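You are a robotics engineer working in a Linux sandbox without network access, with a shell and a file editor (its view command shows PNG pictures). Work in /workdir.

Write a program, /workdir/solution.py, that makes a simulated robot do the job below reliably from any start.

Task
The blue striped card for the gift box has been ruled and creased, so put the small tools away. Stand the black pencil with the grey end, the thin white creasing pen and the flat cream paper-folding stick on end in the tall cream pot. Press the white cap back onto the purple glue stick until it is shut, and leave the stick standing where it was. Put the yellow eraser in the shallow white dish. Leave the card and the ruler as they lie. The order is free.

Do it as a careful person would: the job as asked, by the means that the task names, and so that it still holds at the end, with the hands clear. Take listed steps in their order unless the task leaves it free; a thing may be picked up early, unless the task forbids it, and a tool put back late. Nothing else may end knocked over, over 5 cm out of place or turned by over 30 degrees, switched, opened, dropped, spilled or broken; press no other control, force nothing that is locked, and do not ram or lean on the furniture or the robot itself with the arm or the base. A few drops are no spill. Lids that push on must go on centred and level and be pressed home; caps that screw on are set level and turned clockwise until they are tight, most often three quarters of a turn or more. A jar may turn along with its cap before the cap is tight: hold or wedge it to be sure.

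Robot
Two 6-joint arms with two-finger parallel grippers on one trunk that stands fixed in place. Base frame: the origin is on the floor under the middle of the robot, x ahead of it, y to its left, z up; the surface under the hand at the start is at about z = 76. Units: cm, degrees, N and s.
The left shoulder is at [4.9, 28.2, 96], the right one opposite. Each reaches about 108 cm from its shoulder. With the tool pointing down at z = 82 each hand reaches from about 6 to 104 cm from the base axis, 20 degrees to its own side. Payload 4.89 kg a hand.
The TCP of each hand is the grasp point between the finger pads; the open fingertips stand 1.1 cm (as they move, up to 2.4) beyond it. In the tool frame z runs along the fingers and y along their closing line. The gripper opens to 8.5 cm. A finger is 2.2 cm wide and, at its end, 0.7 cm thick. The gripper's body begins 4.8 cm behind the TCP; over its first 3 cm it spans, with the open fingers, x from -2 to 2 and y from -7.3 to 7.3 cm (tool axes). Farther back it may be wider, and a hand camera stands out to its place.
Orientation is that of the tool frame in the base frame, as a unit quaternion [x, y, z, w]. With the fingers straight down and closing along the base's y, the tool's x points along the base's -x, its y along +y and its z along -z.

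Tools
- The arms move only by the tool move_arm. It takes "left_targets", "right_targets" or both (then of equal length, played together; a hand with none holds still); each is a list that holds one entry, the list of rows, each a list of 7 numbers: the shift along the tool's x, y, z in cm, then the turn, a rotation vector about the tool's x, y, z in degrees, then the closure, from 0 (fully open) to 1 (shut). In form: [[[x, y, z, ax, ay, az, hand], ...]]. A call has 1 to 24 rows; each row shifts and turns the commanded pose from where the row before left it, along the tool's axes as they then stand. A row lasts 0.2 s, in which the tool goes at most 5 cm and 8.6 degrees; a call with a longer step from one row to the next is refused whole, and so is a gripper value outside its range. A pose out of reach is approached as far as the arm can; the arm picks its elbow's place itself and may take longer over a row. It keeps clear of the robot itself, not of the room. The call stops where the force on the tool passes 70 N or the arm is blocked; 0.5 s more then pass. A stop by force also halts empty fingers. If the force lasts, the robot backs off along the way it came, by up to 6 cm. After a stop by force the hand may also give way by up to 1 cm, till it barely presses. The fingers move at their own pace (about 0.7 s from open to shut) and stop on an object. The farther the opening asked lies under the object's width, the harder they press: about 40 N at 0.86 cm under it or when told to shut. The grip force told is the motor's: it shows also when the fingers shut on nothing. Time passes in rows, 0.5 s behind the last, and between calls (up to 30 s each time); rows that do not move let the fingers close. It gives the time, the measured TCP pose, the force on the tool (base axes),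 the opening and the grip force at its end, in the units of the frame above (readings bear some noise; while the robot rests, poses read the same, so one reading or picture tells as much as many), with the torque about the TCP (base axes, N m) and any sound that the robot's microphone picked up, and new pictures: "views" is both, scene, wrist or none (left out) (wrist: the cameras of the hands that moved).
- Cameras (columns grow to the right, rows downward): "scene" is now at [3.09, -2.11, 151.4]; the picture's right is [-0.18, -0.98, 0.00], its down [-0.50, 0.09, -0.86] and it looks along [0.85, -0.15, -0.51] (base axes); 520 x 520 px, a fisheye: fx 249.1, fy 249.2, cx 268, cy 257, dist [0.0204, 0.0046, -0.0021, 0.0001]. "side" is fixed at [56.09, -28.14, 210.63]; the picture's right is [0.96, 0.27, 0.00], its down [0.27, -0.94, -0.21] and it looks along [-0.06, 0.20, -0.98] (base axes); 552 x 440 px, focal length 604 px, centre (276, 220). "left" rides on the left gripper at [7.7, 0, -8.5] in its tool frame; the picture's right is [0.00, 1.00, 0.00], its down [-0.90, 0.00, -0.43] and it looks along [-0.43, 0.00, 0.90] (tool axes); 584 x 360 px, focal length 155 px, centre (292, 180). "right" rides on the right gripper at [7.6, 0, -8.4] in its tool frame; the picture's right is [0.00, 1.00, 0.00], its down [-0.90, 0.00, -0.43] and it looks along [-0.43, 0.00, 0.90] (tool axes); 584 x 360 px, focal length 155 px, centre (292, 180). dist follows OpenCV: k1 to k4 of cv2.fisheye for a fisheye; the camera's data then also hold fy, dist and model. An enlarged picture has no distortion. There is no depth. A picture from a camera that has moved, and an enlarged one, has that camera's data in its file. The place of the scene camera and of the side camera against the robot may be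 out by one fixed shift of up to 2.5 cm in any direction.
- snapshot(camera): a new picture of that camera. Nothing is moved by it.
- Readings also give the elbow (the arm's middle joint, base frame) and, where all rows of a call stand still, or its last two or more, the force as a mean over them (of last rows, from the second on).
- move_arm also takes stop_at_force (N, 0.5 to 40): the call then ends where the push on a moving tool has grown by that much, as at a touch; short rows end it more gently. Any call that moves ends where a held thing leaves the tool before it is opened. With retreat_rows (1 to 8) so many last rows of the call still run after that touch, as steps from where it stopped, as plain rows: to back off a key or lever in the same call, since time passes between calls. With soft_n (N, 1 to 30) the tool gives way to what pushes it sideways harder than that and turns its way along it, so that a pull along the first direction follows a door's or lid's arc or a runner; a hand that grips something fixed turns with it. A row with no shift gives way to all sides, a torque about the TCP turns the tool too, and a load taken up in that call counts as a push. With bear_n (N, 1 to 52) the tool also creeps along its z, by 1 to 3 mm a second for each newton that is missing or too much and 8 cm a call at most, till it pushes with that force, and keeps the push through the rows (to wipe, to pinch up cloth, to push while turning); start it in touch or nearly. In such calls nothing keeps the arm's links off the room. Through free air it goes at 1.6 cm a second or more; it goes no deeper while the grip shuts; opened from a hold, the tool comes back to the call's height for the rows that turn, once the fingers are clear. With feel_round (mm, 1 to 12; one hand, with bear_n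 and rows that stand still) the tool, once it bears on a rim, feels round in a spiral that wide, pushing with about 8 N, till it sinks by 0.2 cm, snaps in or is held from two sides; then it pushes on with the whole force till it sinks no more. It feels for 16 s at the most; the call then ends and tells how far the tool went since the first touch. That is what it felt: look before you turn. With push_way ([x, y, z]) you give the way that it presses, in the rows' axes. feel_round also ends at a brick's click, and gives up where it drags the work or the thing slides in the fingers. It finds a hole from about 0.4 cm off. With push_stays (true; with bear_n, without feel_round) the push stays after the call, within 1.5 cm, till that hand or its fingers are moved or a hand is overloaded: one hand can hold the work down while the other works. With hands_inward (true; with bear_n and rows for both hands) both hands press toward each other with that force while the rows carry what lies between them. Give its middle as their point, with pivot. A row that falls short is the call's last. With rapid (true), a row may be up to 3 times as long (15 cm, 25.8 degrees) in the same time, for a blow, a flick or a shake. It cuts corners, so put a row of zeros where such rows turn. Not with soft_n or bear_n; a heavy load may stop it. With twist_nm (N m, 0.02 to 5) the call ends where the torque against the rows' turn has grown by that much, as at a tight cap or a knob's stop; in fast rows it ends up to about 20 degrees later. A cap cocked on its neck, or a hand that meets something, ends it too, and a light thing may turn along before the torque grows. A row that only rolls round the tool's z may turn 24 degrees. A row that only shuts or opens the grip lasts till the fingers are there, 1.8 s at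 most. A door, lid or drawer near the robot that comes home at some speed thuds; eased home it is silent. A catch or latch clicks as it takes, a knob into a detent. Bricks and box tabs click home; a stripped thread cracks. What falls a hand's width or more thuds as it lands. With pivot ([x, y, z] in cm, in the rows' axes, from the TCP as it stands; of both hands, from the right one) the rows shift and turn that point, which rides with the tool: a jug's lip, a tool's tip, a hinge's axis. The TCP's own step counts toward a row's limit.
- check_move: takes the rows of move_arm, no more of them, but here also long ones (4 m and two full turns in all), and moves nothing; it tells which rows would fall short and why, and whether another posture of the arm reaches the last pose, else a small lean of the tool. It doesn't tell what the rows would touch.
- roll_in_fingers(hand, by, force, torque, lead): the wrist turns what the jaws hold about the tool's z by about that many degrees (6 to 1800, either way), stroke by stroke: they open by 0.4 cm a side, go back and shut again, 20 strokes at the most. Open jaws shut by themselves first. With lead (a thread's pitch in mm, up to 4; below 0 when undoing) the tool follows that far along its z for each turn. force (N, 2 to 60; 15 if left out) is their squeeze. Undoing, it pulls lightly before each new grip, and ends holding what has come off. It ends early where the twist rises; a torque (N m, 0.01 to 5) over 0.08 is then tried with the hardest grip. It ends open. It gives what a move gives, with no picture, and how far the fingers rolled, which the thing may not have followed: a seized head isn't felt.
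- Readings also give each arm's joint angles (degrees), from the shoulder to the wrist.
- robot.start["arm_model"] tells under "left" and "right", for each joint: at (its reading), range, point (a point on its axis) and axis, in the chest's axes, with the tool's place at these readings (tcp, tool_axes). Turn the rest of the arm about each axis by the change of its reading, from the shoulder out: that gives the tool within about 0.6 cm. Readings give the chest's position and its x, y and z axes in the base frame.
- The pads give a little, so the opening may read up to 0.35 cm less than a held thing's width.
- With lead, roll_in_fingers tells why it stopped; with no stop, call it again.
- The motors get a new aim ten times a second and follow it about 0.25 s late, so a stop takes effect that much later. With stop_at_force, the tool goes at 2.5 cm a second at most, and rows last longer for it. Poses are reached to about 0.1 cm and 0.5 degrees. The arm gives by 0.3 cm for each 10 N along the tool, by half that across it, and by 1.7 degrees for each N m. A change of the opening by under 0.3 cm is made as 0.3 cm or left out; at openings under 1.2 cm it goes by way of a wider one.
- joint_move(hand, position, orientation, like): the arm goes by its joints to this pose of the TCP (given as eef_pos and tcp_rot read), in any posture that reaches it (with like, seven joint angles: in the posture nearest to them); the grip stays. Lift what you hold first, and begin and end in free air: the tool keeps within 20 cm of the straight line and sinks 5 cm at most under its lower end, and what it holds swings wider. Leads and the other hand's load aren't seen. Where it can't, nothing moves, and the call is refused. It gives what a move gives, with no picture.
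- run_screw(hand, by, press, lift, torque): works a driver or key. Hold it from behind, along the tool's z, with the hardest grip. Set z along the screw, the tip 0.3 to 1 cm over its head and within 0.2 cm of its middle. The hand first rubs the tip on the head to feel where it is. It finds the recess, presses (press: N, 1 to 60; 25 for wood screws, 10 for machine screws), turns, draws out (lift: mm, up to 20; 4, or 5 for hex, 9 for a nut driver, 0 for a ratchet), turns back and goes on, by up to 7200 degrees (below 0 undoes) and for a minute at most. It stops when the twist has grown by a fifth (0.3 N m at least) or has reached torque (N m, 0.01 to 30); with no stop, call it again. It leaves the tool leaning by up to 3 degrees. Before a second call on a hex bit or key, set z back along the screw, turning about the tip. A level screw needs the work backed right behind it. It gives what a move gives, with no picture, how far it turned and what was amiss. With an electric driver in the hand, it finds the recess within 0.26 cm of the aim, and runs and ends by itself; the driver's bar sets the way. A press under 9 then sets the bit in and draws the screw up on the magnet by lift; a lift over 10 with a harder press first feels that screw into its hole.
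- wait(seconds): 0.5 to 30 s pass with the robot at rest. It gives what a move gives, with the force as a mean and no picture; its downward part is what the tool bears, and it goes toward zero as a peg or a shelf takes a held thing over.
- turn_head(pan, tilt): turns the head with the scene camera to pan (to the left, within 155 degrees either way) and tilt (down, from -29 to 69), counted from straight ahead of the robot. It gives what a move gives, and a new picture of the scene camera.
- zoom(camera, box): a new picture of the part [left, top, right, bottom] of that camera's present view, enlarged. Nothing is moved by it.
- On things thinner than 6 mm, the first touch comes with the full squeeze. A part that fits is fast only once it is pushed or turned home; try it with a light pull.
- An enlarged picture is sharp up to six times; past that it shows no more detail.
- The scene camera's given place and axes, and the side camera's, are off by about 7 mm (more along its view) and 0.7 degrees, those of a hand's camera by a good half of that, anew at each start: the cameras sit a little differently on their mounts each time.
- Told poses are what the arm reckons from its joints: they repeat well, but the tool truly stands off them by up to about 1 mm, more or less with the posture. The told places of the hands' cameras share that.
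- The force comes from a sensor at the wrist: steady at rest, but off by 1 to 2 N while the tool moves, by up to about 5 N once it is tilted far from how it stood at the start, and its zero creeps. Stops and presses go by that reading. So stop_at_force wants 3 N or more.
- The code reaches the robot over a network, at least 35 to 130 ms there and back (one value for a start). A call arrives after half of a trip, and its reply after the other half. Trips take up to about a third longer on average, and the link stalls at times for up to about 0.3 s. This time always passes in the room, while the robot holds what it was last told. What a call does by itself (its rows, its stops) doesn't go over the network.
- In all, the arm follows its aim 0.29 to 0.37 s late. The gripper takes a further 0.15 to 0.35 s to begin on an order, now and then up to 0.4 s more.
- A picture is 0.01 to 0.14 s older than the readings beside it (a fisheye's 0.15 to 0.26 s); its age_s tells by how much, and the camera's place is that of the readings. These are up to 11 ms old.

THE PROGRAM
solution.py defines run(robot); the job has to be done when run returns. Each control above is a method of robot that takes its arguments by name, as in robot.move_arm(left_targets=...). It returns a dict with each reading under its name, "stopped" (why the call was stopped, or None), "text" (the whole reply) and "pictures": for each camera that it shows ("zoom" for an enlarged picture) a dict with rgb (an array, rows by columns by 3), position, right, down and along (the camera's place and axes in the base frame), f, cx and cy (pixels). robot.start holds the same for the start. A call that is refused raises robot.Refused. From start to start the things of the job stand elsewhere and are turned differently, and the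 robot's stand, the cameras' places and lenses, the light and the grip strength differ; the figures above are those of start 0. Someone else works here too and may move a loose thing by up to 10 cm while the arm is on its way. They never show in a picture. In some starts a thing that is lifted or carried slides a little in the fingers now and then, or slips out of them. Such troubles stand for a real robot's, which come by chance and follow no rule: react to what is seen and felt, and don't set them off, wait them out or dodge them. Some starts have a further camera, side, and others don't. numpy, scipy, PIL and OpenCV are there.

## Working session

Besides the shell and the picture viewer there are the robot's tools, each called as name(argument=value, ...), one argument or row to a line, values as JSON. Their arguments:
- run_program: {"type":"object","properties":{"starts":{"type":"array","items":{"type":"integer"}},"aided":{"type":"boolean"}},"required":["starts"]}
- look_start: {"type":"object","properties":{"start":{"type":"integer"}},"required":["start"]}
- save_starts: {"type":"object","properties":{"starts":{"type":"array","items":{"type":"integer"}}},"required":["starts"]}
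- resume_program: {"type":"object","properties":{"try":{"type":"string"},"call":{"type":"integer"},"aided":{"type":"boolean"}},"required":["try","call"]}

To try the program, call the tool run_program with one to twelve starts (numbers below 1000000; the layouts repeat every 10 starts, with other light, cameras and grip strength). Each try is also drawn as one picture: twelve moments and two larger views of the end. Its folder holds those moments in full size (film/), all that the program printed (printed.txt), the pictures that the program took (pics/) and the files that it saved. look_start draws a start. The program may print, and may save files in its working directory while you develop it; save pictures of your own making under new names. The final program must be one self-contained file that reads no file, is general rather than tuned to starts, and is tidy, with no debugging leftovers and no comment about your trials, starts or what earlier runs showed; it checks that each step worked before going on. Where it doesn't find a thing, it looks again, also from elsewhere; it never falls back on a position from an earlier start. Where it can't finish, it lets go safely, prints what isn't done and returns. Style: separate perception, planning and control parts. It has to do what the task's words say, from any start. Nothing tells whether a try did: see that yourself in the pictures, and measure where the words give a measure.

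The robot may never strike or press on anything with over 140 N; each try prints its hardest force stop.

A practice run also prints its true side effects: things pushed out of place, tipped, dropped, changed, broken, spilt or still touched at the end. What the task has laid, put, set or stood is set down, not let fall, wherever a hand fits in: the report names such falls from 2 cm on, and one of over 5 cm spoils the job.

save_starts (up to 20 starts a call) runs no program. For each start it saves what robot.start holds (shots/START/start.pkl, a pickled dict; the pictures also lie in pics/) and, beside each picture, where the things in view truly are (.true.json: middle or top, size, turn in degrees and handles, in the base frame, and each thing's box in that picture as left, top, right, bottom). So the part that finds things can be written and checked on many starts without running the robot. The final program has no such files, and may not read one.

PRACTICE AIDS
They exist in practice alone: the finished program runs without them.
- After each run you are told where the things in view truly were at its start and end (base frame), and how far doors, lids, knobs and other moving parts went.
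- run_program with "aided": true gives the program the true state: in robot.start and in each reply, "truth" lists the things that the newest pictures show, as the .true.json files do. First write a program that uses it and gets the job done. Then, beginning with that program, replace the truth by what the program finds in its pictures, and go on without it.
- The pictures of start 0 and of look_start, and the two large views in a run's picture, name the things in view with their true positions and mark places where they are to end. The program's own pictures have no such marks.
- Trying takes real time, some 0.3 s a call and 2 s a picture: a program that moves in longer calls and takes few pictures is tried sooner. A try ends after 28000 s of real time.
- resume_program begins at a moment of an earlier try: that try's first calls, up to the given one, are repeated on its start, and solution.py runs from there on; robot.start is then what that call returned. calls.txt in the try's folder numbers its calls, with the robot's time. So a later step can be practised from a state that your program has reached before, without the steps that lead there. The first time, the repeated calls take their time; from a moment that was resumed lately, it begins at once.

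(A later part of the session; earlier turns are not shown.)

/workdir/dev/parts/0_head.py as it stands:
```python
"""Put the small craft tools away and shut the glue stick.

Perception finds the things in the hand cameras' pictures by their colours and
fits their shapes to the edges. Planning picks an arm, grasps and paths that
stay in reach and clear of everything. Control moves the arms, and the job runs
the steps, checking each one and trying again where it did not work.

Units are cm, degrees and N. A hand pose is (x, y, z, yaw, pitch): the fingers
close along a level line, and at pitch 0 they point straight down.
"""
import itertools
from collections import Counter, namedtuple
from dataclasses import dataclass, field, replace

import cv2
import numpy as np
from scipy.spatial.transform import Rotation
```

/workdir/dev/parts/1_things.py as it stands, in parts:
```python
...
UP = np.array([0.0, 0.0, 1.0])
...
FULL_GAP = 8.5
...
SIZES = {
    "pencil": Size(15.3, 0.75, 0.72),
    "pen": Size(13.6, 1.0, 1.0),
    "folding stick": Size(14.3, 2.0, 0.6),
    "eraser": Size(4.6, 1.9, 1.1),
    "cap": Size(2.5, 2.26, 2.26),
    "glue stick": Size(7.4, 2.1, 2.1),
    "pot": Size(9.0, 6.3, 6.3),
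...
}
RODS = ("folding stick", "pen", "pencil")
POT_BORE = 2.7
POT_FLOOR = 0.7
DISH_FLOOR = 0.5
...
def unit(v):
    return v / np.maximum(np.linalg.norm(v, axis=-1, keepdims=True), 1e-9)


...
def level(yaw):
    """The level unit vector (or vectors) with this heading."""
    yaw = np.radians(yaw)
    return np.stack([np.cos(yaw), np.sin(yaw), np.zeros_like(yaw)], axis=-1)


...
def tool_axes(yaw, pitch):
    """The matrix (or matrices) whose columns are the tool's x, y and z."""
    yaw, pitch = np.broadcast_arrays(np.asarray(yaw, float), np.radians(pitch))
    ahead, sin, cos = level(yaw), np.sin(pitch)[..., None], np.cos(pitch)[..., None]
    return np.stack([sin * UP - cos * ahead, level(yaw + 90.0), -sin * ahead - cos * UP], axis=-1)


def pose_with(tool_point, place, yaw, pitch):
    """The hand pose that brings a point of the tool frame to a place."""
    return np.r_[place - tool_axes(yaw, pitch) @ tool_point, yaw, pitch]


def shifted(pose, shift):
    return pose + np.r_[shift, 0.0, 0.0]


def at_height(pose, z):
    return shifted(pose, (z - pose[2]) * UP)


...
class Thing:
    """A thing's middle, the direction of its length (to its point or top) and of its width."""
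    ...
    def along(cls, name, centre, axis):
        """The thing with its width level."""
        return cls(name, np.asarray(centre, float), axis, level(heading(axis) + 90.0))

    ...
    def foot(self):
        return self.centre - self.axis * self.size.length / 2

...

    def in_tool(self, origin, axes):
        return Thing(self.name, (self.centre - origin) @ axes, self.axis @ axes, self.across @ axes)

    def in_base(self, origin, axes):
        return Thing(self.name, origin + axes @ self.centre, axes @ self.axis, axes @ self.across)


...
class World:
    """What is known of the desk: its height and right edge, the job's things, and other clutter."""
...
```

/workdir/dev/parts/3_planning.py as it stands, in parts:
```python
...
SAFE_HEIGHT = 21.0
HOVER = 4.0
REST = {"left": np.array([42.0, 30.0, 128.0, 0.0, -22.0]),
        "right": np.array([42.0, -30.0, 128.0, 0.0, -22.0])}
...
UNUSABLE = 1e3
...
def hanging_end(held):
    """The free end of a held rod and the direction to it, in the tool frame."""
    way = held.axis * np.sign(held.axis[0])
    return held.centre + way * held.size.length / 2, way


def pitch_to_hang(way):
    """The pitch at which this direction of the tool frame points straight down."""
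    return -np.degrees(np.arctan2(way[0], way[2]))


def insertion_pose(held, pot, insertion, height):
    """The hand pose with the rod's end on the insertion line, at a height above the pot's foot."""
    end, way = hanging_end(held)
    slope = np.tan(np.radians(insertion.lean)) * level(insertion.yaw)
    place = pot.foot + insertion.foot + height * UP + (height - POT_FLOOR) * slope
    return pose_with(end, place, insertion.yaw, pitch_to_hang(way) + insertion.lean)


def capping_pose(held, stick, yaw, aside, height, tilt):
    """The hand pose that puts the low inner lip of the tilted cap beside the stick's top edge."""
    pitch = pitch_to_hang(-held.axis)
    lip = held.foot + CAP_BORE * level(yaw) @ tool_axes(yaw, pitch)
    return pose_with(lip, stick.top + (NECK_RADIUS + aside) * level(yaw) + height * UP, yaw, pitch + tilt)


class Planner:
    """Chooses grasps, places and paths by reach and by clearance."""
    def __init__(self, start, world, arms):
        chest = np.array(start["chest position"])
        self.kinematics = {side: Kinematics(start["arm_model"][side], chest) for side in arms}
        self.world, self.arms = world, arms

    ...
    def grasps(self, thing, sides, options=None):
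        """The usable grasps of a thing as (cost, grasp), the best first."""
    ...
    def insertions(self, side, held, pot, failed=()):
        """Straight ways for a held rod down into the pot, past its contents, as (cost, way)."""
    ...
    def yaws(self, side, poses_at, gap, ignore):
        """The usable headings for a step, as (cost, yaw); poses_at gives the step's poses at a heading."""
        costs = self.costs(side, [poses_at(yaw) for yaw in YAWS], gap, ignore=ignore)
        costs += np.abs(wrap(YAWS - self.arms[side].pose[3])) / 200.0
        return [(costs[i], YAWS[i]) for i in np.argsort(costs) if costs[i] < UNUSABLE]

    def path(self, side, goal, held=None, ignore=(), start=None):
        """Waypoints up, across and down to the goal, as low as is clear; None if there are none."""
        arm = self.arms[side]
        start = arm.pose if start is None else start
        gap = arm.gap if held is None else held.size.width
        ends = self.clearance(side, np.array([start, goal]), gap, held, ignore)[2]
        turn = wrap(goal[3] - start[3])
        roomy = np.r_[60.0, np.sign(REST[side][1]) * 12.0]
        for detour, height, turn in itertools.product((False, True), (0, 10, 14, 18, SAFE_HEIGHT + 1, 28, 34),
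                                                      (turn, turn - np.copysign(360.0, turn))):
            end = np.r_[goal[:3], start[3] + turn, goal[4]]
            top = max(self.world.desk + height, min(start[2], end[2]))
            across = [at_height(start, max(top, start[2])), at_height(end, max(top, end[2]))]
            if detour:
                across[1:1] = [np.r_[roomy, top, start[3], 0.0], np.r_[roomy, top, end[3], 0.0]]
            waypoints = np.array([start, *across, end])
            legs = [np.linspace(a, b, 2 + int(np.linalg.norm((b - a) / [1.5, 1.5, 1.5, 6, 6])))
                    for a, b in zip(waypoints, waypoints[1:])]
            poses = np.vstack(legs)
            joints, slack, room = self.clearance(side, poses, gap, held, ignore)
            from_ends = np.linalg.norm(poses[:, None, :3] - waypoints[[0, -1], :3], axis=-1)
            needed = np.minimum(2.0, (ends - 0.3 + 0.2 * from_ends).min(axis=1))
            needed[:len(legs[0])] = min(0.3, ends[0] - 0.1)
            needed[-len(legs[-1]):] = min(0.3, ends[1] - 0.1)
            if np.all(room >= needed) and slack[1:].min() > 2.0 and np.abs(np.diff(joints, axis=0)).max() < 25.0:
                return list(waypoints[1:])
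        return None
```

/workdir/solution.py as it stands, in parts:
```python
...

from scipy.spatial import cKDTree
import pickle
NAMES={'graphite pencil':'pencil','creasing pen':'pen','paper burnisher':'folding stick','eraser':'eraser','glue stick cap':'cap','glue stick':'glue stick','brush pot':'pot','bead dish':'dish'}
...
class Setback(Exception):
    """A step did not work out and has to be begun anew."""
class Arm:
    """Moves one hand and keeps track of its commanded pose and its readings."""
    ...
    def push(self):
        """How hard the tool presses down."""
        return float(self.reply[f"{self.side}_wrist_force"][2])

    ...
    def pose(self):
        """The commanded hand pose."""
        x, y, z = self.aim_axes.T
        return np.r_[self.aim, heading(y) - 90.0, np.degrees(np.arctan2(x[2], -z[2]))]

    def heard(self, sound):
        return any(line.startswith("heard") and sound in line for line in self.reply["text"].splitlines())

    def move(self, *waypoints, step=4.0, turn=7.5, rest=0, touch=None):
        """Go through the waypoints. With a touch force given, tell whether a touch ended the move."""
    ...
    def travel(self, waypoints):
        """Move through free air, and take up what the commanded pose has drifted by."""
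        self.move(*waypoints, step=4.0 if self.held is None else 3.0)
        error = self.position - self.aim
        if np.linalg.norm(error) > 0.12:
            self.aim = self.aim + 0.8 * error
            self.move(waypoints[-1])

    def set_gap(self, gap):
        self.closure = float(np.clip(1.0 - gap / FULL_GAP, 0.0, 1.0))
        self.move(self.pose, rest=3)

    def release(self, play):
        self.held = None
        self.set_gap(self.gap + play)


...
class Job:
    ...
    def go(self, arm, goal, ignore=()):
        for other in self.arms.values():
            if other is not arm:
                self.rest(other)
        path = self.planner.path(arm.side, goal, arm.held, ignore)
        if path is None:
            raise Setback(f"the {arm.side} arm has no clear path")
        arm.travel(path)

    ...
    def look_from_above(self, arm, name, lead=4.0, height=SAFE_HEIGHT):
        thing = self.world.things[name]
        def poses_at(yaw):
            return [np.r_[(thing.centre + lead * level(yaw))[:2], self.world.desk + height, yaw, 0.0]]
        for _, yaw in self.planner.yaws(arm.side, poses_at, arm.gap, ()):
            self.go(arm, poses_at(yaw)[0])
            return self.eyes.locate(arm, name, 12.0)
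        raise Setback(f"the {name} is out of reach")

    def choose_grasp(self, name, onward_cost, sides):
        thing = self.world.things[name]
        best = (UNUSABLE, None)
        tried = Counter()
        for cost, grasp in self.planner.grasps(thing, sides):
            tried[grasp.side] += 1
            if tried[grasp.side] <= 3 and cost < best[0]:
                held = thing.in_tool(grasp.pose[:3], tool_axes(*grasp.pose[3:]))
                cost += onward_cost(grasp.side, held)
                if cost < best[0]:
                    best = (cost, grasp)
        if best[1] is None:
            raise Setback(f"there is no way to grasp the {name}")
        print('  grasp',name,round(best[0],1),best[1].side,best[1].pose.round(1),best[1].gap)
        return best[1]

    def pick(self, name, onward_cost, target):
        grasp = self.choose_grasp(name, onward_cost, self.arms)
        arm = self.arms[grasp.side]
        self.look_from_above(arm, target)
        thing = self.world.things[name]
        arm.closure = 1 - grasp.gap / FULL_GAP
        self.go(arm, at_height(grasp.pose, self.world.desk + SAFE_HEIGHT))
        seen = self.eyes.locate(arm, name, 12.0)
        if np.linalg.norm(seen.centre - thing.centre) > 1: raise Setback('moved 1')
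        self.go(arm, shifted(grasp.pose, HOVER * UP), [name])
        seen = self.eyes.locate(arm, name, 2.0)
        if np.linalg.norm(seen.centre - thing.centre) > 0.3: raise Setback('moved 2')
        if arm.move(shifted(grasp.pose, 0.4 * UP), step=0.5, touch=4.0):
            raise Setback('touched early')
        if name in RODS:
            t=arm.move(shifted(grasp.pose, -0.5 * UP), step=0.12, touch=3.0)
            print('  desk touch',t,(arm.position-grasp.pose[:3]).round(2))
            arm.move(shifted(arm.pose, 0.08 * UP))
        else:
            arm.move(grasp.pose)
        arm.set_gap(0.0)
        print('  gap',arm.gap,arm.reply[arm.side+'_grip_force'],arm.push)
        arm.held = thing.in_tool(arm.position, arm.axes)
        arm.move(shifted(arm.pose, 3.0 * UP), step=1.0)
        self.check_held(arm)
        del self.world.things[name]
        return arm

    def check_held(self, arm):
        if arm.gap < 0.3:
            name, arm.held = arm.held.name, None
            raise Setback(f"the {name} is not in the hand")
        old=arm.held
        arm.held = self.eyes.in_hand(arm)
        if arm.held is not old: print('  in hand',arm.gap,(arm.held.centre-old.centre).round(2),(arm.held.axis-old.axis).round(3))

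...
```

View /workdir/dev/a.png

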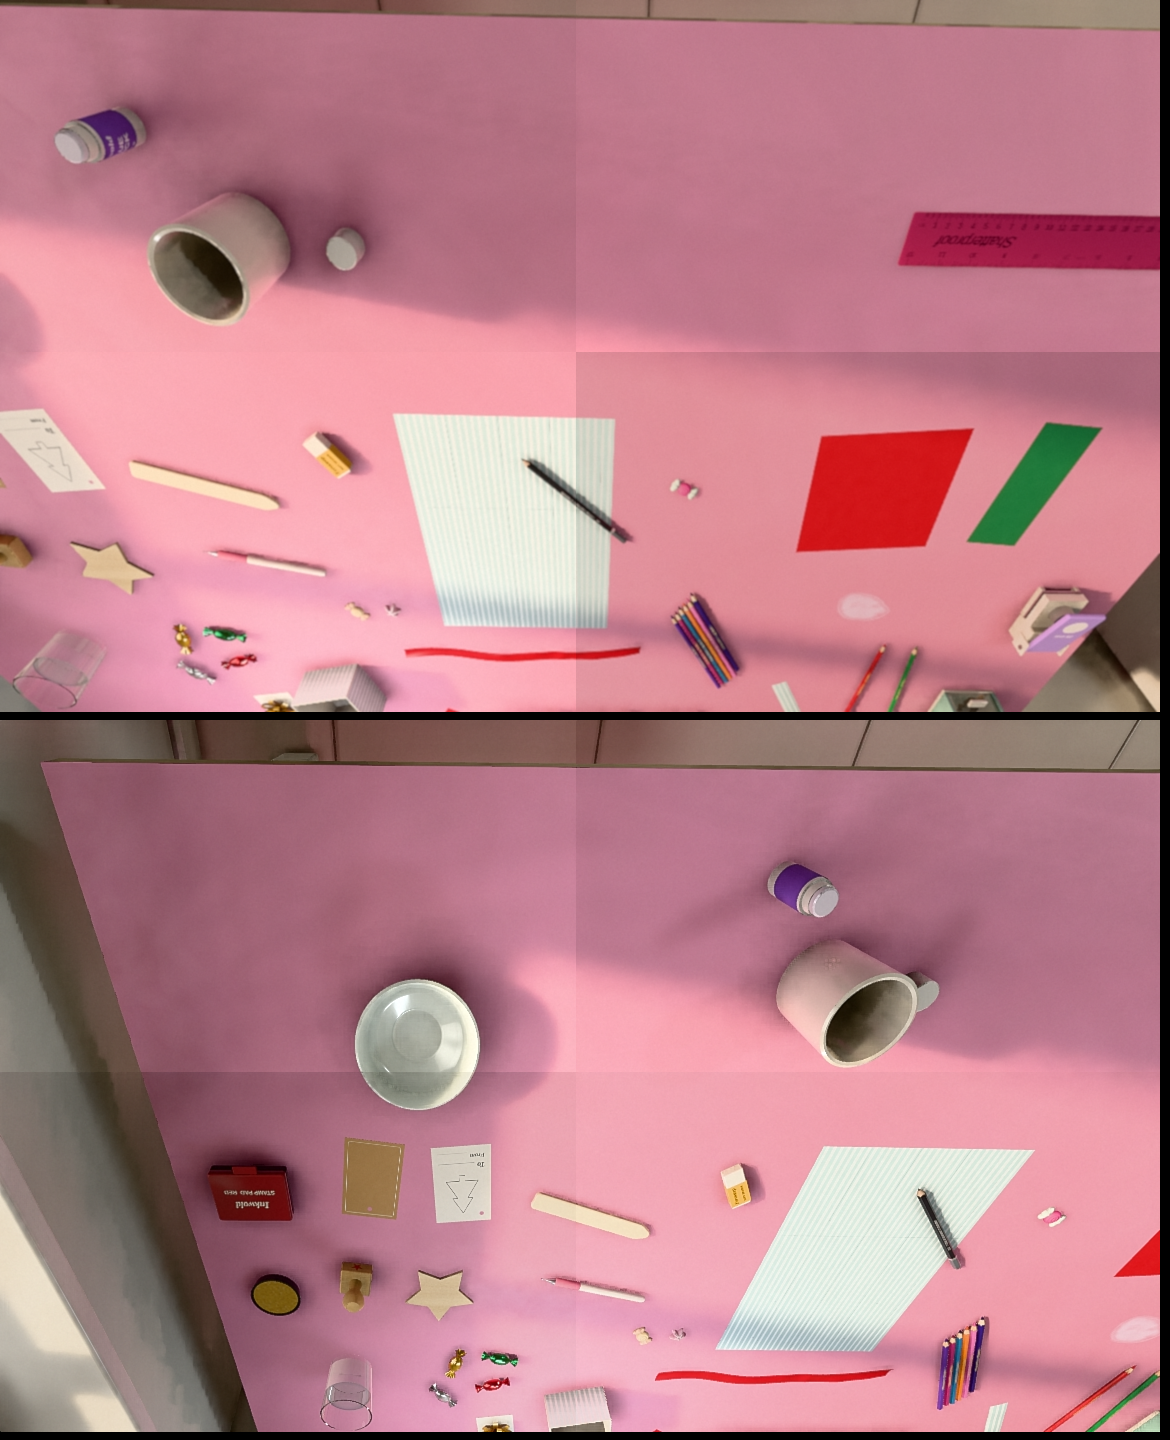

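```bash
cd /workdir && python - <<'E'
p='/workdir/dev/parts/0_head.py'
s=open(p).read()
s=s.replace("from scipy.spatial.transform import Rotation","from scipy.spatial import cKDTree\nfrom scipy.spatial.transform import Rotation")
open(p,'w').write(s)

p='/workdir/dev/parts/1_things.py'
s=open(p).read()
s=s.replace('''RODS = ("folding stick", "pen", "pencil")
''','''RODS = ("folding stick", "pen", "pencil")
STANDING = ("pot", "dish", "glue stick")
''')
s=s.replace('''    def in_tool(self, origin, axes):''','''    def distance(self, other):
        """How far the ends lie from those of another pose of this thing."""
        return max(np.linalg.norm(self.foot - other.foot), np.linalg.norm(self.top - other.top))

    def in_tool(self, origin, axes):''')
open(p,'w').write(s)

p='/workdir/dev/parts/3_planning.py'
s=open(p).read()
s=s.replace('''        for detour, height, turn in itertools.product((False, True), (0, 10, 14, 18, SAFE_HEIGHT + 1, 28, 34),
                                                      (turn, turn - np.copysign(360.0, turn))):''','''        heights = [SAFE_HEIGHT, 28, 34] if held is None else [11, 14, 18, 22, 28, 34]
        if np.linalg.norm(goal[:2] - start[:2]) < 2.5 and abs(turn) < 20.0:
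            heights.insert(0, 0)
        for detour, height, turn in itertools.product((False, True), heights, (turn, turn - np.copysign(360.0, turn))):''')
open(p,'w').write(s)
E
cat > dev/parts/2a_camera.py <<'E'
# ----------------------------------------------------------------------------
# Perception: cameras and pictures
# ----------------------------------------------------------------------------

MAX_ZOOM = 6.0
TILE_OVERLAP = 0.1


@dataclass(frozen=True)
class Pinhole:
    """A camera's place, its axes as rows (right, down, along), focal length and picture centre."""
    position: np.ndarray
    axes: np.ndarray
    focal: float
    centre: np.ndarray

    @classmethod
    def of(cls, picture):
        axes = np.array([picture["right"], picture["down"], picture["along"]], float)
        return cls(np.array(picture["position"], float), axes, picture["f"], np.array([picture["cx"], picture["cy"]]))

    def project(self, points):
        local = (points - self.position) @ self.axes.T
        return self.centre + self.focal * local[..., :2] / np.maximum(local[..., 2:], 0.1)


class Camera:
    """A hand camera. It takes enlarged pictures of a part of the room and joins them."""

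    def __init__(self, robot, arm):
        self.robot, self.arm = robot, arm
        picture = robot.start["pictures"][arm.side]
        lens = Pinhole.of(picture)
        self.size = np.array(picture["rgb"].shape[1::-1])
        self.mount = replace(lens, position=(lens.position - arm.position) @ arm.axes, axes=lens.axes @ arm.axes)
        self.correction = np.zeros(3)

    @property
    def lens(self):
        return replace(self.mount, position=self.arm.position + self.arm.axes @ self.mount.position,
                       axes=self.mount.axes @ self.arm.axes.T)

    def faces(self, point):
        pixel = self.lens.project(point)
        return bool(np.all(pixel > 0) and np.all(pixel < self.size))

    def look(self, points, tiles=(1, 1)):
        """A view of these points, joined from so many pictures across and down."""
        pixels = np.clip(self.lens.project(points), 0, self.size)
        low, high = pixels.min(axis=0), pixels.max(axis=0)
        cover = 1 + (np.array(tiles) - 1) * (1 - TILE_OVERLAP)
        tile = self.size * max(((high - low) / (cover * self.size)).max(), 1 / MAX_ZOOM)
        extent = np.minimum(tile * cover, self.size)
        low = np.clip((low + high - extent) / 2, 0, self.size - extent)
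        corners = itertools.product(*map(np.linspace, low, low + extent - tile, tiles))
        pictures = [self.robot.zoom(camera=self.arm.side, box=[int(v) for v in (*corner, *(corner + tile))])
                    ["pictures"]["zoom"] for corner in corners]
        lens = Pinhole.of(pictures[0])
        rgb = pictures[0]["rgb"] if len(pictures) == 1 else join_pictures(pictures)
        return View(rgb, replace(lens, position=lens.position + self.arm.axes @ self.correction))


def join_pictures(pictures):
    """Blend overlapping pictures into the first one's pixel grid."""
    first = Pinhole.of(pictures[0])
    height, width = pictures[0]["rgb"].shape[:2]
    weight = (np.outer(np.bartlett(height), np.bartlett(width)) + 1e-4)[..., None]
    scales = [first.focal / picture["f"] for picture in pictures]
    warps = [np.c_[scale * np.eye(2), first.centre - scale * Pinhole.of(picture).centre]
             for scale, picture in zip(scales, pictures)]
    size = tuple(int(v) for v in warps[-1] @ [width, height, 1])
    total = sum(cv2.warpAffine(np.dstack([picture["rgb"] * weight, weight]).astype(np.float32), warp, size)
                for picture, warp in zip(pictures, warps))
    return (total[..., :3] / np.maximum(total[..., 3:], 1e-6)).round().astype(np.uint8)


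E
cat > dev/parts/2_truth.py <<'E'
import pickle
NAMES={'graphite pencil':'pencil','creasing pen':'pen','paper burnisher':'folding stick','eraser':'eraser','glue stick cap':'cap','glue stick':'glue stick','brush pot':'pot','bead dish':'dish'}
View=namedtuple('View','rgb lens')
class Spy:
    def __init__(s,robot):
        s.r=robot; s.start=robot.start; s.Refused=robot.Refused; s.T={}; s.fresh=set(); s.log=[]; s.note(robot.start); s.last=robot.start; s.n=0
    def note(s,r):
        for t in r.get('truth',[]):
            if t['name'] in NAMES: s.T[NAMES[t['name']]]=t; s.fresh.add(NAMES[t['name']])
    def __getattr__(s,k):
        def f(**kw):
            r=getattr(s.r,k)(**kw); s.n+=1
            if 'left_eef_pos' in r: s.last=r; s.fresh=set()
            s.note(r)
            if 'heard' in r['text']: print('  [',[l for l in r['text'].splitlines() if 'heard' in l],r.get('clock'),']')
            return r
        return f
    def dump(s):
        pickle.dump(dict(start=s.start,log=s.log),open('log.pkl','wb'))
        print(' '*1500)
def from_truth(n,t):
    if n in('pot','dish','glue stick','cap'): ax=UP.copy()
    else:
        L=SIZES[n]; h=t['foot_top_z'][1]-t['foot_top_z'][0]
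        el=0 if h<L.width+0.25 else np.arcsin(min(1,h/np.hypot(L.length,L.thickness*0.7)))-np.arctan2(L.thickness*0.7,L.length)
        ax=level(t['yaw'])*np.cos(el)+UP*np.sin(el)
    return Thing.along(n,t['centre'],ax)
class Eyes:
    def __init__(s,robot,world,arms):
        s.robot,s.world,s.arms=robot,world,arms; s.cameras={k:Camera(robot,a) for k,a in arms.items()}
    def shot(s,arm,pts,tag,tiles=(1,1)):
        v=s.cameras[arm.side].look(pts,tiles); R=s.robot
        R.log.append(dict(tag=tag,side=arm.side,png=cv2.imencode('.png',v.rgb)[1],lens=vars(v.lens),truth=dict(R.T),fresh=set(R.fresh),call=R.n,clock=R.last['clock'],
            tool=(arm.position,arm.axes,arm.gap),held=arm.held and vars(arm.held),world={n:vars(t) for n,t in s.world.things.items()}))
    def calibrate(s,arm):
        s.shot(arm,arm.position+np.array(list(itertools.product((-1.3,1.3),(-5.6,5.6),(-2.8,1.5))))@arm.axes.T,('calib',))
    def truth(s,n):
        t=from_truth(n,s.robot.T[n]); pot=np.array(s.robot.T['pot']['centre'])
        if n in RODS and t.centre[2]>80:
            a=t.axis.copy()
            if (t.centre-pot)[:2]@a[:2]<0: a[2]*=-1
            return Thing.along(n,t.centre,a)
        return t
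    def survey(s):
        for k,a in s.arms.items():
            ys=(-58,30) if k=='right' else (-30,58)
            s.shot(a,np.array([[x,y,76] for x in(33,102) for y in ys]),('survey',),(3,2))
        for n in s.robot.T: s.world.things[n]=s.truth(n)
    def box(s,t,r):
        return np.array([e+(r+t.size.width/2)*level(a) for e in(t.foot,t.top) for a in range(0,360,45)])
    def check(s,names=STANDING):
        moved=False
        for n in names:
            old=s.world.things[n]
            for k,c in s.cameras.items():
                if c.faces(old.centre) and (c.arm.pose[2]<120 or n==names[0] or np.random.rand()<0.4): s.shot(c.arm,s.box(old,11),('check',n))
            new=s.truth(n)
            if np.linalg.norm(new.centre-old.centre)>0.25:
                print('  !! moved',n,old.centre,new.centre,s.robot.last['clock'],[a.position for a in s.arms.values()]); s.world.things[n]=new; moved=True
        return moved
    def measure(s,arm,n):
        old=s.world.things[n]
        s.shot(arm,s.box(old,1.5),('measure',n)); new=s.truth(n)
        if np.linalg.norm(new.centre-old.centre)>1.5 or n not in s.robot.fresh:
            print('  not at its place',n,s.robot.last['clock']); s.check([n]); return None
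        s.world.things[n]=new; return new
    def contents(s,arm):
        p=s.world.things['pot']
        for a in s.arms.values():
            s.shot(a,np.array([p.top+h*UP+6*level(a) for a in range(0,360,45) for h in(0,7)]+[p.foot]),('contents',a is arm))
        for n in RODS:
            if n in s.robot.fresh and (arm.held is None or arm.held.name!=n): s.world.things[n]=s.truth(n)
    def in_hand(s,arm):
        h=arm.held; w=h.in_base(arm.position,arm.axes)
        s.shot(arm,s.box(w,1.5),('held',h.name)); T=s.robot.T[h.name]
        c=(np.array(T['centre'])-arm.position)@arm.axes
        if np.linalg.norm(c-h.centre)<0.25: return h
        print('    slid',(c-h.centre).round(2),T['tilt'],arm.gap)
        if h.name in RODS:
            a=unit((c-[-0.5,0,2.2])*[1,0,1])*np.sign(h.axis[0]); return Thing(h.name,c*[1,0,1],a,h.across)
        return Thing(h.name,c*[1,0,1],h.axis,h.across)

E
cat > dev/parts/5_job.py <<'E'
# ----------------------------------------------------------------------------
# The job
# ----------------------------------------------------------------------------

class Job:
    ATTEMPTS = 3
    LOOKS = 5

    def __init__(self, robot):
        self.robot = robot
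        self.world = World()
        self.arms = {side: Arm(robot, side) for side in ("left", "right")}
        self.eyes = Eyes(robot, self.world, self.arms)
        self.planner = Planner(robot.start, self.world, self.arms)

    def go(self, arm, goal, watch=None, ignore=()):
        for other in self.arms.values():
            if other is not arm:
                self.rest(other)
        path = self.planner.path(arm.side, goal, arm.held, ignore)
        if path is None:
            raise Setback(f"the {arm.side} arm has no clear path")
        if watch and path[-2][2] - goal[2] > 5.0:
            arm.travel(path[:-1])
            if self.eyes.check(watch):
                return False
            path = path[-1:]
        arm.travel(path)
        return not (watch and self.eyes.check(watch))

    def rest(self, arm):
        goal = REST[arm.side]
        if np.linalg.norm(arm.pose[:3] - goal[:3]) > 1.0:
            arm.travel(self.planner.path(arm.side, goal, arm.held))
            arm.set_gap(FULL_GAP)

    def look_from_above(self, arm, name):
        thing = self.world.things[name]
        def poses_at(yaw):
            return [np.r_[(thing.centre + 4.0 * level(yaw))[:2], self.world.desk + SAFE_HEIGHT + 3 * (arm.held is not None), yaw, 15.0 * (arm.held is not None)]]
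        for _, yaw in self.planner.yaws(arm.side, poses_at, arm.gap, ()):
            return self.go(arm, poses_at(yaw)[0])
        raise Setback(f"the {name} is out of reach")

    def choose_grasp(self, name, onward_cost):
        thing = self.world.things[name]
        best = (UNUSABLE, None)
        tried = Counter()
        for cost, grasp in self.planner.grasps(thing, self.arms):
            tried[grasp.side] += 1
            if tried[grasp.side] <= 3 and cost < best[0]:
                held = thing.in_tool(grasp.pose[:3], tool_axes(*grasp.pose[3:]))
                cost += onward_cost(grasp.side, held) + 0.7 * (self.arms[grasp.side].pose[2] > 120)
                if cost < best[0]:
                    best = (cost, grasp)
        if best[1] is None:
            raise Setback(f"there is no way to grasp the {name}")
        print('  grasp',name,round(best[0],1),best[1].side,best[1].pose.round(1),best[1].gap)
        return best[1]

    def pick(self, name, onward_cost):
        for _ in range(self.LOOKS):
            grasp = self.choose_grasp(name, onward_cost)
            arm = self.arms[grasp.side]
            arm.closure = 1 - grasp.gap / FULL_GAP
            if self.go(arm, shifted(grasp.pose, HOVER * UP), (name, *STANDING), [name]):
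                thing = self.eyes.measure(arm, name)
                if thing is not None:
                    break
        if arm.move(shifted(grasp.pose, 0.4 * UP), step=0.5, touch=4.0):
            raise Setback('touched early')
        if name in RODS:
            t=arm.move(shifted(grasp.pose, -0.5 * UP), step=0.12, touch=3.0)
            print('  desk touch',t,(arm.position-grasp.pose[:3]).round(2))
            arm.move(shifted(arm.pose, 0.08 * UP))
        else:
            arm.move(grasp.pose)
        arm.set_gap(0.0)
        print('  gap',arm.gap,arm.reply[arm.side+'_grip_force'],arm.push,arm.reply['clock'])
        arm.held = thing.in_tool(arm.position, arm.axes)
        arm.move(shifted(arm.pose, 3.0 * UP), step=1.0)
        self.check_held(arm)
        del self.world.things[name]
        self.eyes.check()
        return arm

    def check_held(self, arm):
        if arm.gap < 0.3:
            name, arm.held = arm.held.name, None
            raise Setback(f"the {name} is not in the hand")
        arm.held = self.eyes.in_hand(arm)

    def inspect_pot(self, arm):
        for _ in range(self.LOOKS):
            self.look_from_above(arm, "pot")
            if self.eyes.measure(arm, "pot"):
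                break
        self.eyes.contents(arm)
        return self.world.things["pot"]

    def stand_in_pot(self, name):
        def onward_cost(side, held):
            ways = self.planner.insertions(side, held, self.world.things["pot"])
            return ways[0][0] if ways else UNUSABLE
        pot = self.inspect_pot(self.arms[self.choose_grasp(name, onward_cost).side])
        arm = self.pick(name, onward_cost)
        failed=[]
        for _ in range(5):
            if self.world.things["pot"] is not pot:
                pot = self.inspect_pot(arm)
            for cost, way in self.planner.insertions(arm.side, arm.held, pot, failed)[:60]:
                if self.planner.path(arm.side, insertion_pose(arm.held, pot, way, 11.0), arm.held): break
            print('  way',round(cost,1),way.yaw,way.lean,way.foot.round(1))
            if not self.go(arm, insertion_pose(arm.held, pot, way, 11.0), STANDING):
                continue
            self.check_held(arm)
            arm.move(insertion_pose(arm.held, pot, way, 10.0))
            t = arm.move(insertion_pose(arm.held, pot, way, POT_FLOOR+0.7), step=0.4, touch=3.0)
            t = t or arm.move(insertion_pose(arm.held, pot, way, POT_FLOOR-0.7), step=0.15, touch=3.0)
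            h=(arm.position+arm.axes@hanging_end(arm.held)[0])[2]-pot.foot[2]
            print('  touch',t,round(h,2))
            self.check_held(arm)
            moved = self.eyes.check(["pot"])
            if h<1.5 and not moved: break
            if not moved: failed.append(way)
            arm.move(insertion_pose(arm.held, pot, way, 11.0),step=1.0)
        arm.release(0.8)
        arm.move(shifted(arm.pose, -4.0 * arm.aim_axes[:, 2]), step=0.8)
        self.eyes.contents(arm)
        self.inspect_pot(arm)
        for n in RODS:
            t=self.world.things[n]
            if t.centre[2]>80: print('    ',n,(t.foot-pot.foot).round(1),(t.top-pot.foot).round(1))

    def put_in_dish(self, name):
        def poses(held, yaw):
            dish = self.world.things["dish"]
            down = np.cross(held.axis, held.across); down *= np.sign(down[2])
            return [pose_with(held.centre, dish.foot + (DISH_FLOOR + 0.55 + h) * UP, yaw, pitch_to_hang(down)) for h in (4.5, 1.0, 0.0, 18.0)]
        def options(side, held):
            return self.planner.yaws(side, lambda yaw: poses(held, yaw), 3.0, [name])
        arm = self.pick(name, lambda side, held: (options(side, held) or [(UNUSABLE,)])[0][0])
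        for _ in range(5):
            yaw = options(arm.side, arm.held)[0][1]
            if not self.go(arm, poses(arm.held, yaw)[0], ("dish","pot","glue stick")): continue
            self.check_held(arm)
            p = poses(arm.held, yaw)
            arm.move(p[0])
            t = arm.move(p[1], step=0.5, touch=3.0) or arm.move(shifted(p[2], -0.6 * UP), step=0.15, touch=3.0)
            print('  touch',t,(arm.position-p[2][:3]).round(2))
            if not self.eyes.check(["dish"]): break
            arm.move(p[0], step=1.5)
        self.world.things[name]=arm.held.in_base(arm.position,arm.axes)
        arm.release(0.9)
        arm.move(p[0], step=1.5)
        self.look_from_above(arm, "dish")
        self.eyes.measure(arm, "dish")
        self.eyes.measure(arm, name)

    def shut_glue(self, name):
        def options(side, held):
            stick = self.world.things["glue stick"]
            return self.planner.yaws(side, lambda yaw: [capping_pose(held, stick, yaw, *a) for a in ((0, 1.2, 0), (0.5, -0.2, 20), (0, -2.4, 0), (0,10,0))], 4.0, ["cap", "glue stick"])
        arm = self.pick(name, lambda side, held: (options(side, held) or [(UNUSABLE,)])[0][0])
        for _ in range(5):
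            yaw = options(arm.side, arm.held)[0][1]
            at = lambda *a: capping_pose(arm.held, self.world.things["glue stick"], yaw, *a)
            if not self.go(arm, at(1.2, 1.5, 0), ("glue stick","pot","dish")): continue
            self.check_held(arm)
            if self.eyes.measure(arm, "glue stick"): break
        arm.move(at(0.5, 0.5, 20), step=0.8, turn=4.0)
        t = (arm.move(at(0.5, -0.2, 20), at(-0.2, -0.2, 20), step=0.1, touch=3.0)
             or arm.move(*[at(-0.2, -0.2, tilt) for tilt in (15, 10, 5, 0)], step=0.2, turn=1.3, touch=3.0)
             or arm.move(at(-0.1, -0.7, 0), at(0, -1.15, 0), step=0.1, touch=3.0))
        print('  hooked',not t,(arm.pose-at(0,0,0)).round(2),arm.reply[arm.side+'_wrist_force'])
        arm.move(at(0, -2.4, 0), step=0.1, rest=2)
        print('  snap',arm.heard('snap'),arm.push)
        arm.move(shifted(arm.pose, 0.5 * UP), step=0.3)
        self.world.things[name]=arm.held.in_base(arm.position,arm.axes)
        arm.release(2.0)
        arm.move(shifted(arm.pose, 4.0 * UP), step=1.5)
        self.eyes.measure(arm, "glue stick")
        self.eyes.measure(arm, "cap")

    def run(self):
        steps = {"cap": self.shut_glue, "eraser": self.put_in_dish, **{name: self.stand_in_pot for name in RODS}}
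        for arm in self.arms.values():
            self.eyes.calibrate(arm)
        self.survey()
        for arm in self.arms.values():
            self.eyes.calibrate(arm)
        for name, step in steps.items():
            for _ in range(3):
                try:
                    print(name, self.robot.last['clock'])
                    if name=='cap' and self.robot.T['cap']['tilt']>20: break
                    step(name)
                    break
                except Setback as e:
                    print('SETBACK', str(e)[:100], self.robot.n, self.robot.last['clock'], [a.pose.round(1) for a in self.arms.values() if a.pose[2]<120])
                    for arm in self.arms.values():
                        arm.held = None
                        arm.move(at_height(arm.pose, max(arm.pose[2], 100)))
                    self.survey()
                    print('   now', self.robot.T[name])
        self.survey()

    def survey(self):
        for arm in sorted(self.arms.values(), key=lambda arm: arm.pose[2]):
            self.rest(arm)
        self.eyes.survey()


def run(robot):
    job = Job(Spy(robot))
    try:
        job.run()
    except Exception:
        import traceback; print(traceback.format_exc())
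    job.robot.dump()
E
cat > dev/build.sh <<'E'
#!/bin/bash
cd /workdir
if [ "$1" = truth ]; then cat dev/parts/{0_head,1_things,2a_camera,2_truth,3_planning,4_control,5_job}.py > solution.py; fi
E
dev/build.sh truth; python -c "import solution"
```

```text
(no output)
```

run_program(
  starts=[21,32],
  aided=true,
)

```text
start 21: the program ran to its end; ended at 210 s after 256 calls; force stops 0; side effects: none; picture: runs/011_start21/film.png
truly, at the start (base frame, cm): graphite pencil middle [89.7, 9.3, 76.4], turned -60.0 degrees; brush pot middle [50.3, -13.2, 80.5], turned -79.0 degrees; creasing pen middle [75.2, -10.0, 76.5], turned 127.0 degrees; paper burnisher middle [77.6, -24.3, 76.3], turned 95.0 degrees; glue stick middle [43.4, -2.5, 79.7], turned -59.0 degrees; eraser middle [71.6, -28.5, 76.5], turned -144.0 degrees; bead dish middle [55.9, -41.8, 77.9], turned -54.0 degrees; gift tag middle [66.5, -45.5, 76.0], its own corners [[62.4, -42.0, 76.0], [61.7, -47.9, 76.0], [70.6, -49.0, 76.0], [71.3, -43.1, 76.0]], 100% lying open; gift tag middle [67.0, -36.0, 76.0], its own corners [[62.3, -33.4, 76.0], [62.8, -39.4, 76.0], [71.7, -38.6, 76.0], [71.2, -32.6, 76.0]], 100% lying open; glue stick cap middle [48.0, 0.0, 77.2], turned -90.0 degrees; ink pad lid middle [67.4, -58.0, 77.7], turned to -0.0 degrees (shut 0.0, open 150.0); star stamp middle [79.0, -48.0, 79.0], turned -98.0 degrees; ink pad middle [67.5, -58.0, 76.7], turned -90.0 degrees; wooden star middle [82.4, -38.0, 76.2], turned -90.0 degrees; striped card middle [77.5, 10.5, 76.0], its own corners [[62.5, 21.4, 76.0], [62.3, 0.0, 76.0], [92.0, -0.4, 76.0], [92.2, 21.1, 76.0]], 100% lying open; gold paint pan middle [82.0, -58.0, 76.5], turned -90.0 degrees
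truly, at the end (base frame, cm): graphite pencil middle [50.7, -15.2, 83.7], turned 158.0 degrees; brush pot middle [50.3, -13.2, 80.5], turned -79.0 degrees; creasing pen middle [52.0, -12.6, 83.0], turned 142.0 degrees; paper burnisher middle [51.2, -13.9, 82.9], turned -29.0 degrees; glue stick middle [43.4, -2.5, 79.7], turned -59.0 degrees; eraser middle [71.6, -28.5, 76.5], turned -144.0 degrees; bead dish middle [55.9, -41.8, 77.9], turned -54.0 degrees
truly, parts that move: ink pad lid turns from 0 (shut) to 150 (open) degrees: -0 at the start, -0 to -0 on the way, -0 at the end
.1 -18.9  78.8  95.   20. ] 3.8
  grasp folding stick 5.8 right [ 77.1 -18.9  78.8  95.   20. ] 3.8
  desk touch True [-0.01  0.02 -0.31]
  gap 1.99 21.0 0.8 82.5
  way 3.1 -30.0 19.0 [-1.3  0.8  0. ]
  touch True 0.56
     folding stick [-1.9  0.9  0.5] [ 3.7 -2.1 13.3]
pen 107.2
  grasp pen 9.8 right [ 78.3 -14.1  78.8 307.   20. ] 2.8
  grasp pen 9.8 right [ 78.3 -14.1  78.8 307.   20. ] 2.8
  desk touch True [ 0.02  0.09 -0.2 ]
  gap 1.2 21.7 1.0 121.8
  way 7.8 -30.0 7.0 [0.3 1.5 0. ]
  touch True 0.36
     folding stick [-1.9  0.8  0.5] [ 3.7 -2.2 13.3]
     pen [ 2.9 -0.4 13.6] [0.5 1.6 0.4]
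pencil 146.4
  grasp pencil 10.2 left [ 86.7  14.5  78.8 120.   20. ] 2.55
  grasp pencil 9.5 left [ 86.7  14.5  78.8 120.   20. ] 2.55
  desk touch True [-0.01 -0.03  0.01]
  gap 0.8 21.5 0.7 171.8
  way 7.3 -30.0 7.0 [-1.3 -1.3 -0. ]
  touch True 0.48
     folding stick [-1.9  0.8  0.5] [ 3.7 -2.2 13.3]
     pen [ 2.9 -0.4 13.6] [0.5 1.6 0.4]
     pencil [ 2.3 -2.7 15.1] [-1.5 -1.3  0.3]

start 32: the program ran to its end; ended at 211 s after 258 calls; force stops 0; side effects: none; picture: runs/011_start32/film.png
truly, at the start (base frame, cm): graphite pencil middle [69.1, 11.5, 76.4], turned -179.0 degrees; brush pot middle [44.4, 3.3, 80.5], turned 15.0 degrees; creasing pen middle [66.5, -18.2, 76.5], turned 0.0 degrees; paper burnisher middle [75.0, -25.8, 76.3], turned -153.0 degrees; glue stick middle [66.1, 16.1, 79.7], turned -162.0 degrees; eraser middle [78.3, -5.8, 76.5], turned -88.0 degrees; bead dish middle [62.3, -38.1, 77.9], turned 15.0 degrees; gift tag middle [72.0, -36.0, 76.0], its own corners [[67.2, -33.4, 76.0], [67.8, -39.4, 76.0], [76.7, -38.6, 76.0], [76.2, -32.6, 76.0]], 100% lying open; gift tag middle [71.5, -45.5, 76.0], its own corners [[67.4, -42.0, 76.0], [66.7, -47.9, 76.0], [75.6, -49.0, 76.0], [76.3, -43.1, 76.0]], 100% lying open; wooden star middle [87.4, -38.0, 76.2], turned -90.0 degrees; star stamp middle [84.0, -48.0, 79.0], turned -98.0 degrees; ink pad lid middle [72.4, -58.0, 77.7], turned to -0.0 degrees (shut 0.0, open 150.0); ink pad middle [72.5, -58.0, 76.7], turned -90.0 degrees; bonbon charm middle [75.4, 29.0, 76.3], turned -117.0 degrees; glue stick cap middle [53.0, 0.0, 77.2], turned -90.0 degrees; wrapped sweet middle [98.5, -29.5, 76.6], turned -105.0 degrees
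truly, at the end (base frame, cm): graphite pencil middle [45.5, 1.5, 83.7], turned 169.0 degrees; brush pot middle [44.4, 3.3, 80.5], turned 15.0 degrees; creasing pen middle [45.6, 4.4, 82.8], turned 161.0 degrees; paper burnisher middle [45.4, 3.0, 82.8], turned 165.0 degrees; glue stick middle [66.2, 16.1, 79.7], turned -161.0 degrees; eraser middle [78.3, -5.8, 76.5], turned -88.0 degrees; bead dish middle [62.3, -38.1, 77.9], turned 15.0 degrees
truly, parts that move: ink pad lid turns from 0 (shut) to 150 (open) degrees: -0 at the start, -0 to -0 on the way, -0 at the end
asp folding stick 4.9 right [ 79.9 -23.3  78.8  27.   20. ] 3.8
  desk touch True [ 0.1  -0.02 -0.23]
  gap 2.0 30.7 1.0 81.2
  way 3.0 -15.0 19.0 [-1.4  0.4  0. ]
  touch True 0.45
     folding stick [ 4.2 -1.1 13.2] [-2.2  0.5  0.4]
pen 104.6
  grasp pen 11.4 left [ 61.4 -18.2  78.8 180.   20. ] 2.8
  grasp pen 10.7 left [ 61.4 -18.2  78.8 180.   20. ] 2.8
  desk touch True [ 0.07  0.04 -0.18]
  gap 1.15 30.5 0.5 132.2
  way 8.5 -15.0 11.0 [-0.6  1.7  0. ]
    slid [-0.13 -0.08  0.28] 82 1.15
  touch True 0.44
     folding stick [ 4.2 -1.1 13.2] [-2.2  0.5  0.4]
     pen [ 3.1  0.4 13.3] [-0.7  1.8  0.3]
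pencil 159.4
  grasp pencil 8.6 left [75.  11.6 78.8  1.  20. ] 2.55
  grasp pencil 8.6 left [75.  11.6 78.8  1.  20. ] 2.55
  desk touch True [ 0.01  0.05 -0.07]
  gap 0.8 30.9 0.0 175.5
  way 6.8 -15.0 7.0 [-0.9 -1.6 -0. ]
  touch True 0.39
     folding stick [ 4.2 -1.1 13.2] [-2.2  0.5  0.4]
     pen [ 3.1  0.4 13.3] [-0.7  1.8  0.3]
     pencil [ 3.1 -2.2 15.1] [-0.9 -1.4  0.3]
```

```bash
cd /workdir; for d in runs/011* runs/012*; do echo == $d; grep -v '^ *$' $d/printed.txt | cut -c1-220; done
```

```text
== runs/011_start21
cap 8.4
  grasp cap 5.1 left [  48.     0.    79.1 -150.     0. ] 4.06
  gap 2.25 21.9 0.5 22.3
  hooked True [ 0.    0.   -1.15  0.    0.  ] [0.2, 0.1, 1.5]
  [ ['heard: snap'] 43.3 ]
  snap True 14.3
eraser 48.0
SETBACK there is no way to grasp the eraser 62 48.0 [array([  43.5,   -2.5,   88.7, -150. ,    0. ])]
   now {'name': 'eraser', 'centre': [71.6, -28.5, 76.5], 'size': [4.6, 1.9, 1.1], 'yaw': -144.0, 'tilt': 0, 'foot_top_z': [76.0, 77.1]}
eraser 57.8
SETBACK there is no way to grasp the eraser 78 57.8 []
   now {'name': 'eraser', 'centre': [71.6, -28.5, 76.5], 'size': [4.6, 1.9, 1.1], 'yaw': -144.0, 'tilt': 0, 'foot_top_z': [76.0, 77.1]}
eraser 60.4
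SETBACK there is no way to grasp the eraser 92 60.4 []
   now {'name': 'eraser', 'centre': [71.6, -28.5, 76.5], 'size': [4.6, 1.9, 1.1], 'yaw': -144.0, 'tilt': 0, 'foot_top_z': [76.0, 77.1]}
folding stick 62.9
  grasp folding stick 6.5 right [ 77.1 -18.9  78.8  95.   20. ] 3.8
  grasp folding stick 5.8 right [ 77.1 -18.9  78.8  95.   20. ] 3.8
  desk touch True [-0.01  0.02 -0.31]
  gap 1.99 21.0 0.8 82.5
  way 3.1 -30.0 19.0 [-1.3  0.8  0. ]
  touch True 0.56
     folding stick [-1.9  0.9  0.5] [ 3.7 -2.1 13.3]
pen 107.2
  grasp pen 9.8 right [ 78.3 -14.1  78.8 307.   20. ] 2.8
  grasp pen 9.8 right [ 78.3 -14.1  78.8 307.   20. ] 2.8
  desk touch True [ 0.02  0.09 -0.2 ]
  gap 1.2 21.7 1.0 121.8
  way 7.8 -30.0 7.0 [0.3 1.5 0. ]
  touch True 0.36
     folding stick [-1.9  0.8  0.5] [ 3.7 -2.2 13.3]
     pen [ 2.9 -0.4 13.6] [0.5 1.6 0.4]
pencil 146.4
  grasp pencil 10.2 left [ 86.7  14.5  78.8 120.   20. ] 2.55
  grasp pencil 9.5 left [ 86.7  14.5  78.8 120.   20. ] 2.55
  desk touch True [-0.01 -0.03  0.01]
  gap 0.8 21.5 0.7 171.8
  way 7.3 -30.0 7.0 [-1.3 -1.3 -0. ]
  touch True 0.48
     folding stick [-1.9  0.8  0.5] [ 3.7 -2.2 13.3]
     pen [ 2.9 -0.4 13.6] [0.5 1.6 0.4]
     pencil [ 2.3 -2.7 15.1] [-1.5 -1.3  0.3]
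== runs/011_start32
cap 8.1
  grasp cap 4.8 left [53.   0.  79.1 15.   0. ] 4.06
  gap 2.21 30.9 0.8 20.7
  hooked True [ 0.    0.   -1.15  0.    0.  ] [-0.4, 0.0, 1.9]
  [ ['heard: snap'] 43.0 ]
  snap True 17.4
eraser 48.0
SETBACK there is no way to grasp the eraser 58 48.0 [array([66.1, 16.1, 88.7, 15. , -0.2])]
   now {'name': 'eraser', 'centre': [78.3, -5.8, 76.5], 'size': [4.6, 1.9, 1.1], 'yaw': -88.0, 'tilt': 0, 'foot_top_z': [76.0, 77.1]}
eraser 56.1
SETBACK there is no way to grasp the eraser 74 56.1 []
   now {'name': 'eraser', 'centre': [78.3, -5.8, 76.5], 'size': [4.6, 1.9, 1.1], 'yaw': -88.0, 'tilt': 0, 'foot_top_z': [76.0, 77.1]}
eraser 59.0
SETBACK there is no way to grasp the eraser 88 59.0 []
   now {'name': 'eraser', 'centre': [78.3, -5.8, 76.5], 'size': [4.6, 1.9, 1.1], 'yaw': -88.0, 'tilt': 0, 'foot_top_z': [76.0, 77.1]}
folding stick 62.0
  grasp folding stick 5.6 right [ 79.9 -23.3  78.8  27.   20. ] 3.8
  grasp folding stick 4.9 right [ 79.9 -23.3  78.8  27.   20. ] 3.8
  desk touch True [ 0.1  -0.02 -0.23]
  gap 2.0 30.7 1.0 81.2
  way 3.0 -15.0 19.0 [-1.4  0.4  0. ]
  touch True 0.45
     folding stick [ 4.2 -1.1 13.2] [-2.2  0.5  0.4]
pen 104.6
  grasp pen 11.4 left [ 61.4 -18.2  78.8 180.   20. ] 2.8
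  grasp pen 10.7 left [ 61.4 -18.2  78.8 180.   20. ] 2.8
  desk touch True [ 0.07  0.04 -0.18]
  gap 1.15 30.5 0.5 132.2
  way 8.5 -15.0 11.0 [-0.6  1.7  0. ]
    slid [-0.13 -0.08  0.28] 82 1.15
  touch True 0.44
     folding stick [ 4.2 -1.1 13.2] [-2.2  0.5  0.4]
     pen [ 3.1  0.4 13.3] [-0.7  1.8  0.3]
pencil 159.4
  grasp pencil 8.6 left [75.  11.6 78.8  1.  20. ] 2.55
  grasp pencil 8.6 left [75.  11.6 78.8  1.  20. ] 2.55
  desk touch True [ 0.01  0.05 -0.07]
  gap 0.8 30.9 0.0 175.5
  way 6.8 -15.0 7.0 [-0.9 -1.6 -0. ]
  touch True 0.39
     folding stick [ 4.2 -1.1 13.2] [-2.2  0.5  0.4]
     pen [ 3.1  0.4 13.3] [-0.7  1.8  0.3]
     pencil [ 3.1 -2.2 15.1] [-0.9 -1.4  0.3]
== runs/012*grep: runs/012*/printed.txt: No such file or directory
```

```bash
cd /workdir && python - <<'E'
p='/workdir/dev/parts/2_truth.py'
s=open(p).read()
s=s.replace("print(' '*1500)","print(' '*2600)")
s=s.replace("""s.cameras={k:Camera(robot,a) for k,a in arms.items()}""","""s.cameras={k:Camera(robot,a) for k,a in arms.items()}; s.first=True""")
s=s.replace("""        for n in s.robot.T: s.world.things[n]=s.truth(n)
""","""        for n in s.robot.T: s.world.things[n]=s.truth(n)
        if s.first: s.world.right_edge=s.robot.T['cap']['centre'][1]-65-6; s.first=False
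""")
open(p,'w').write(s)
E
dev/build.sh truth
```

```text
(no output)
```

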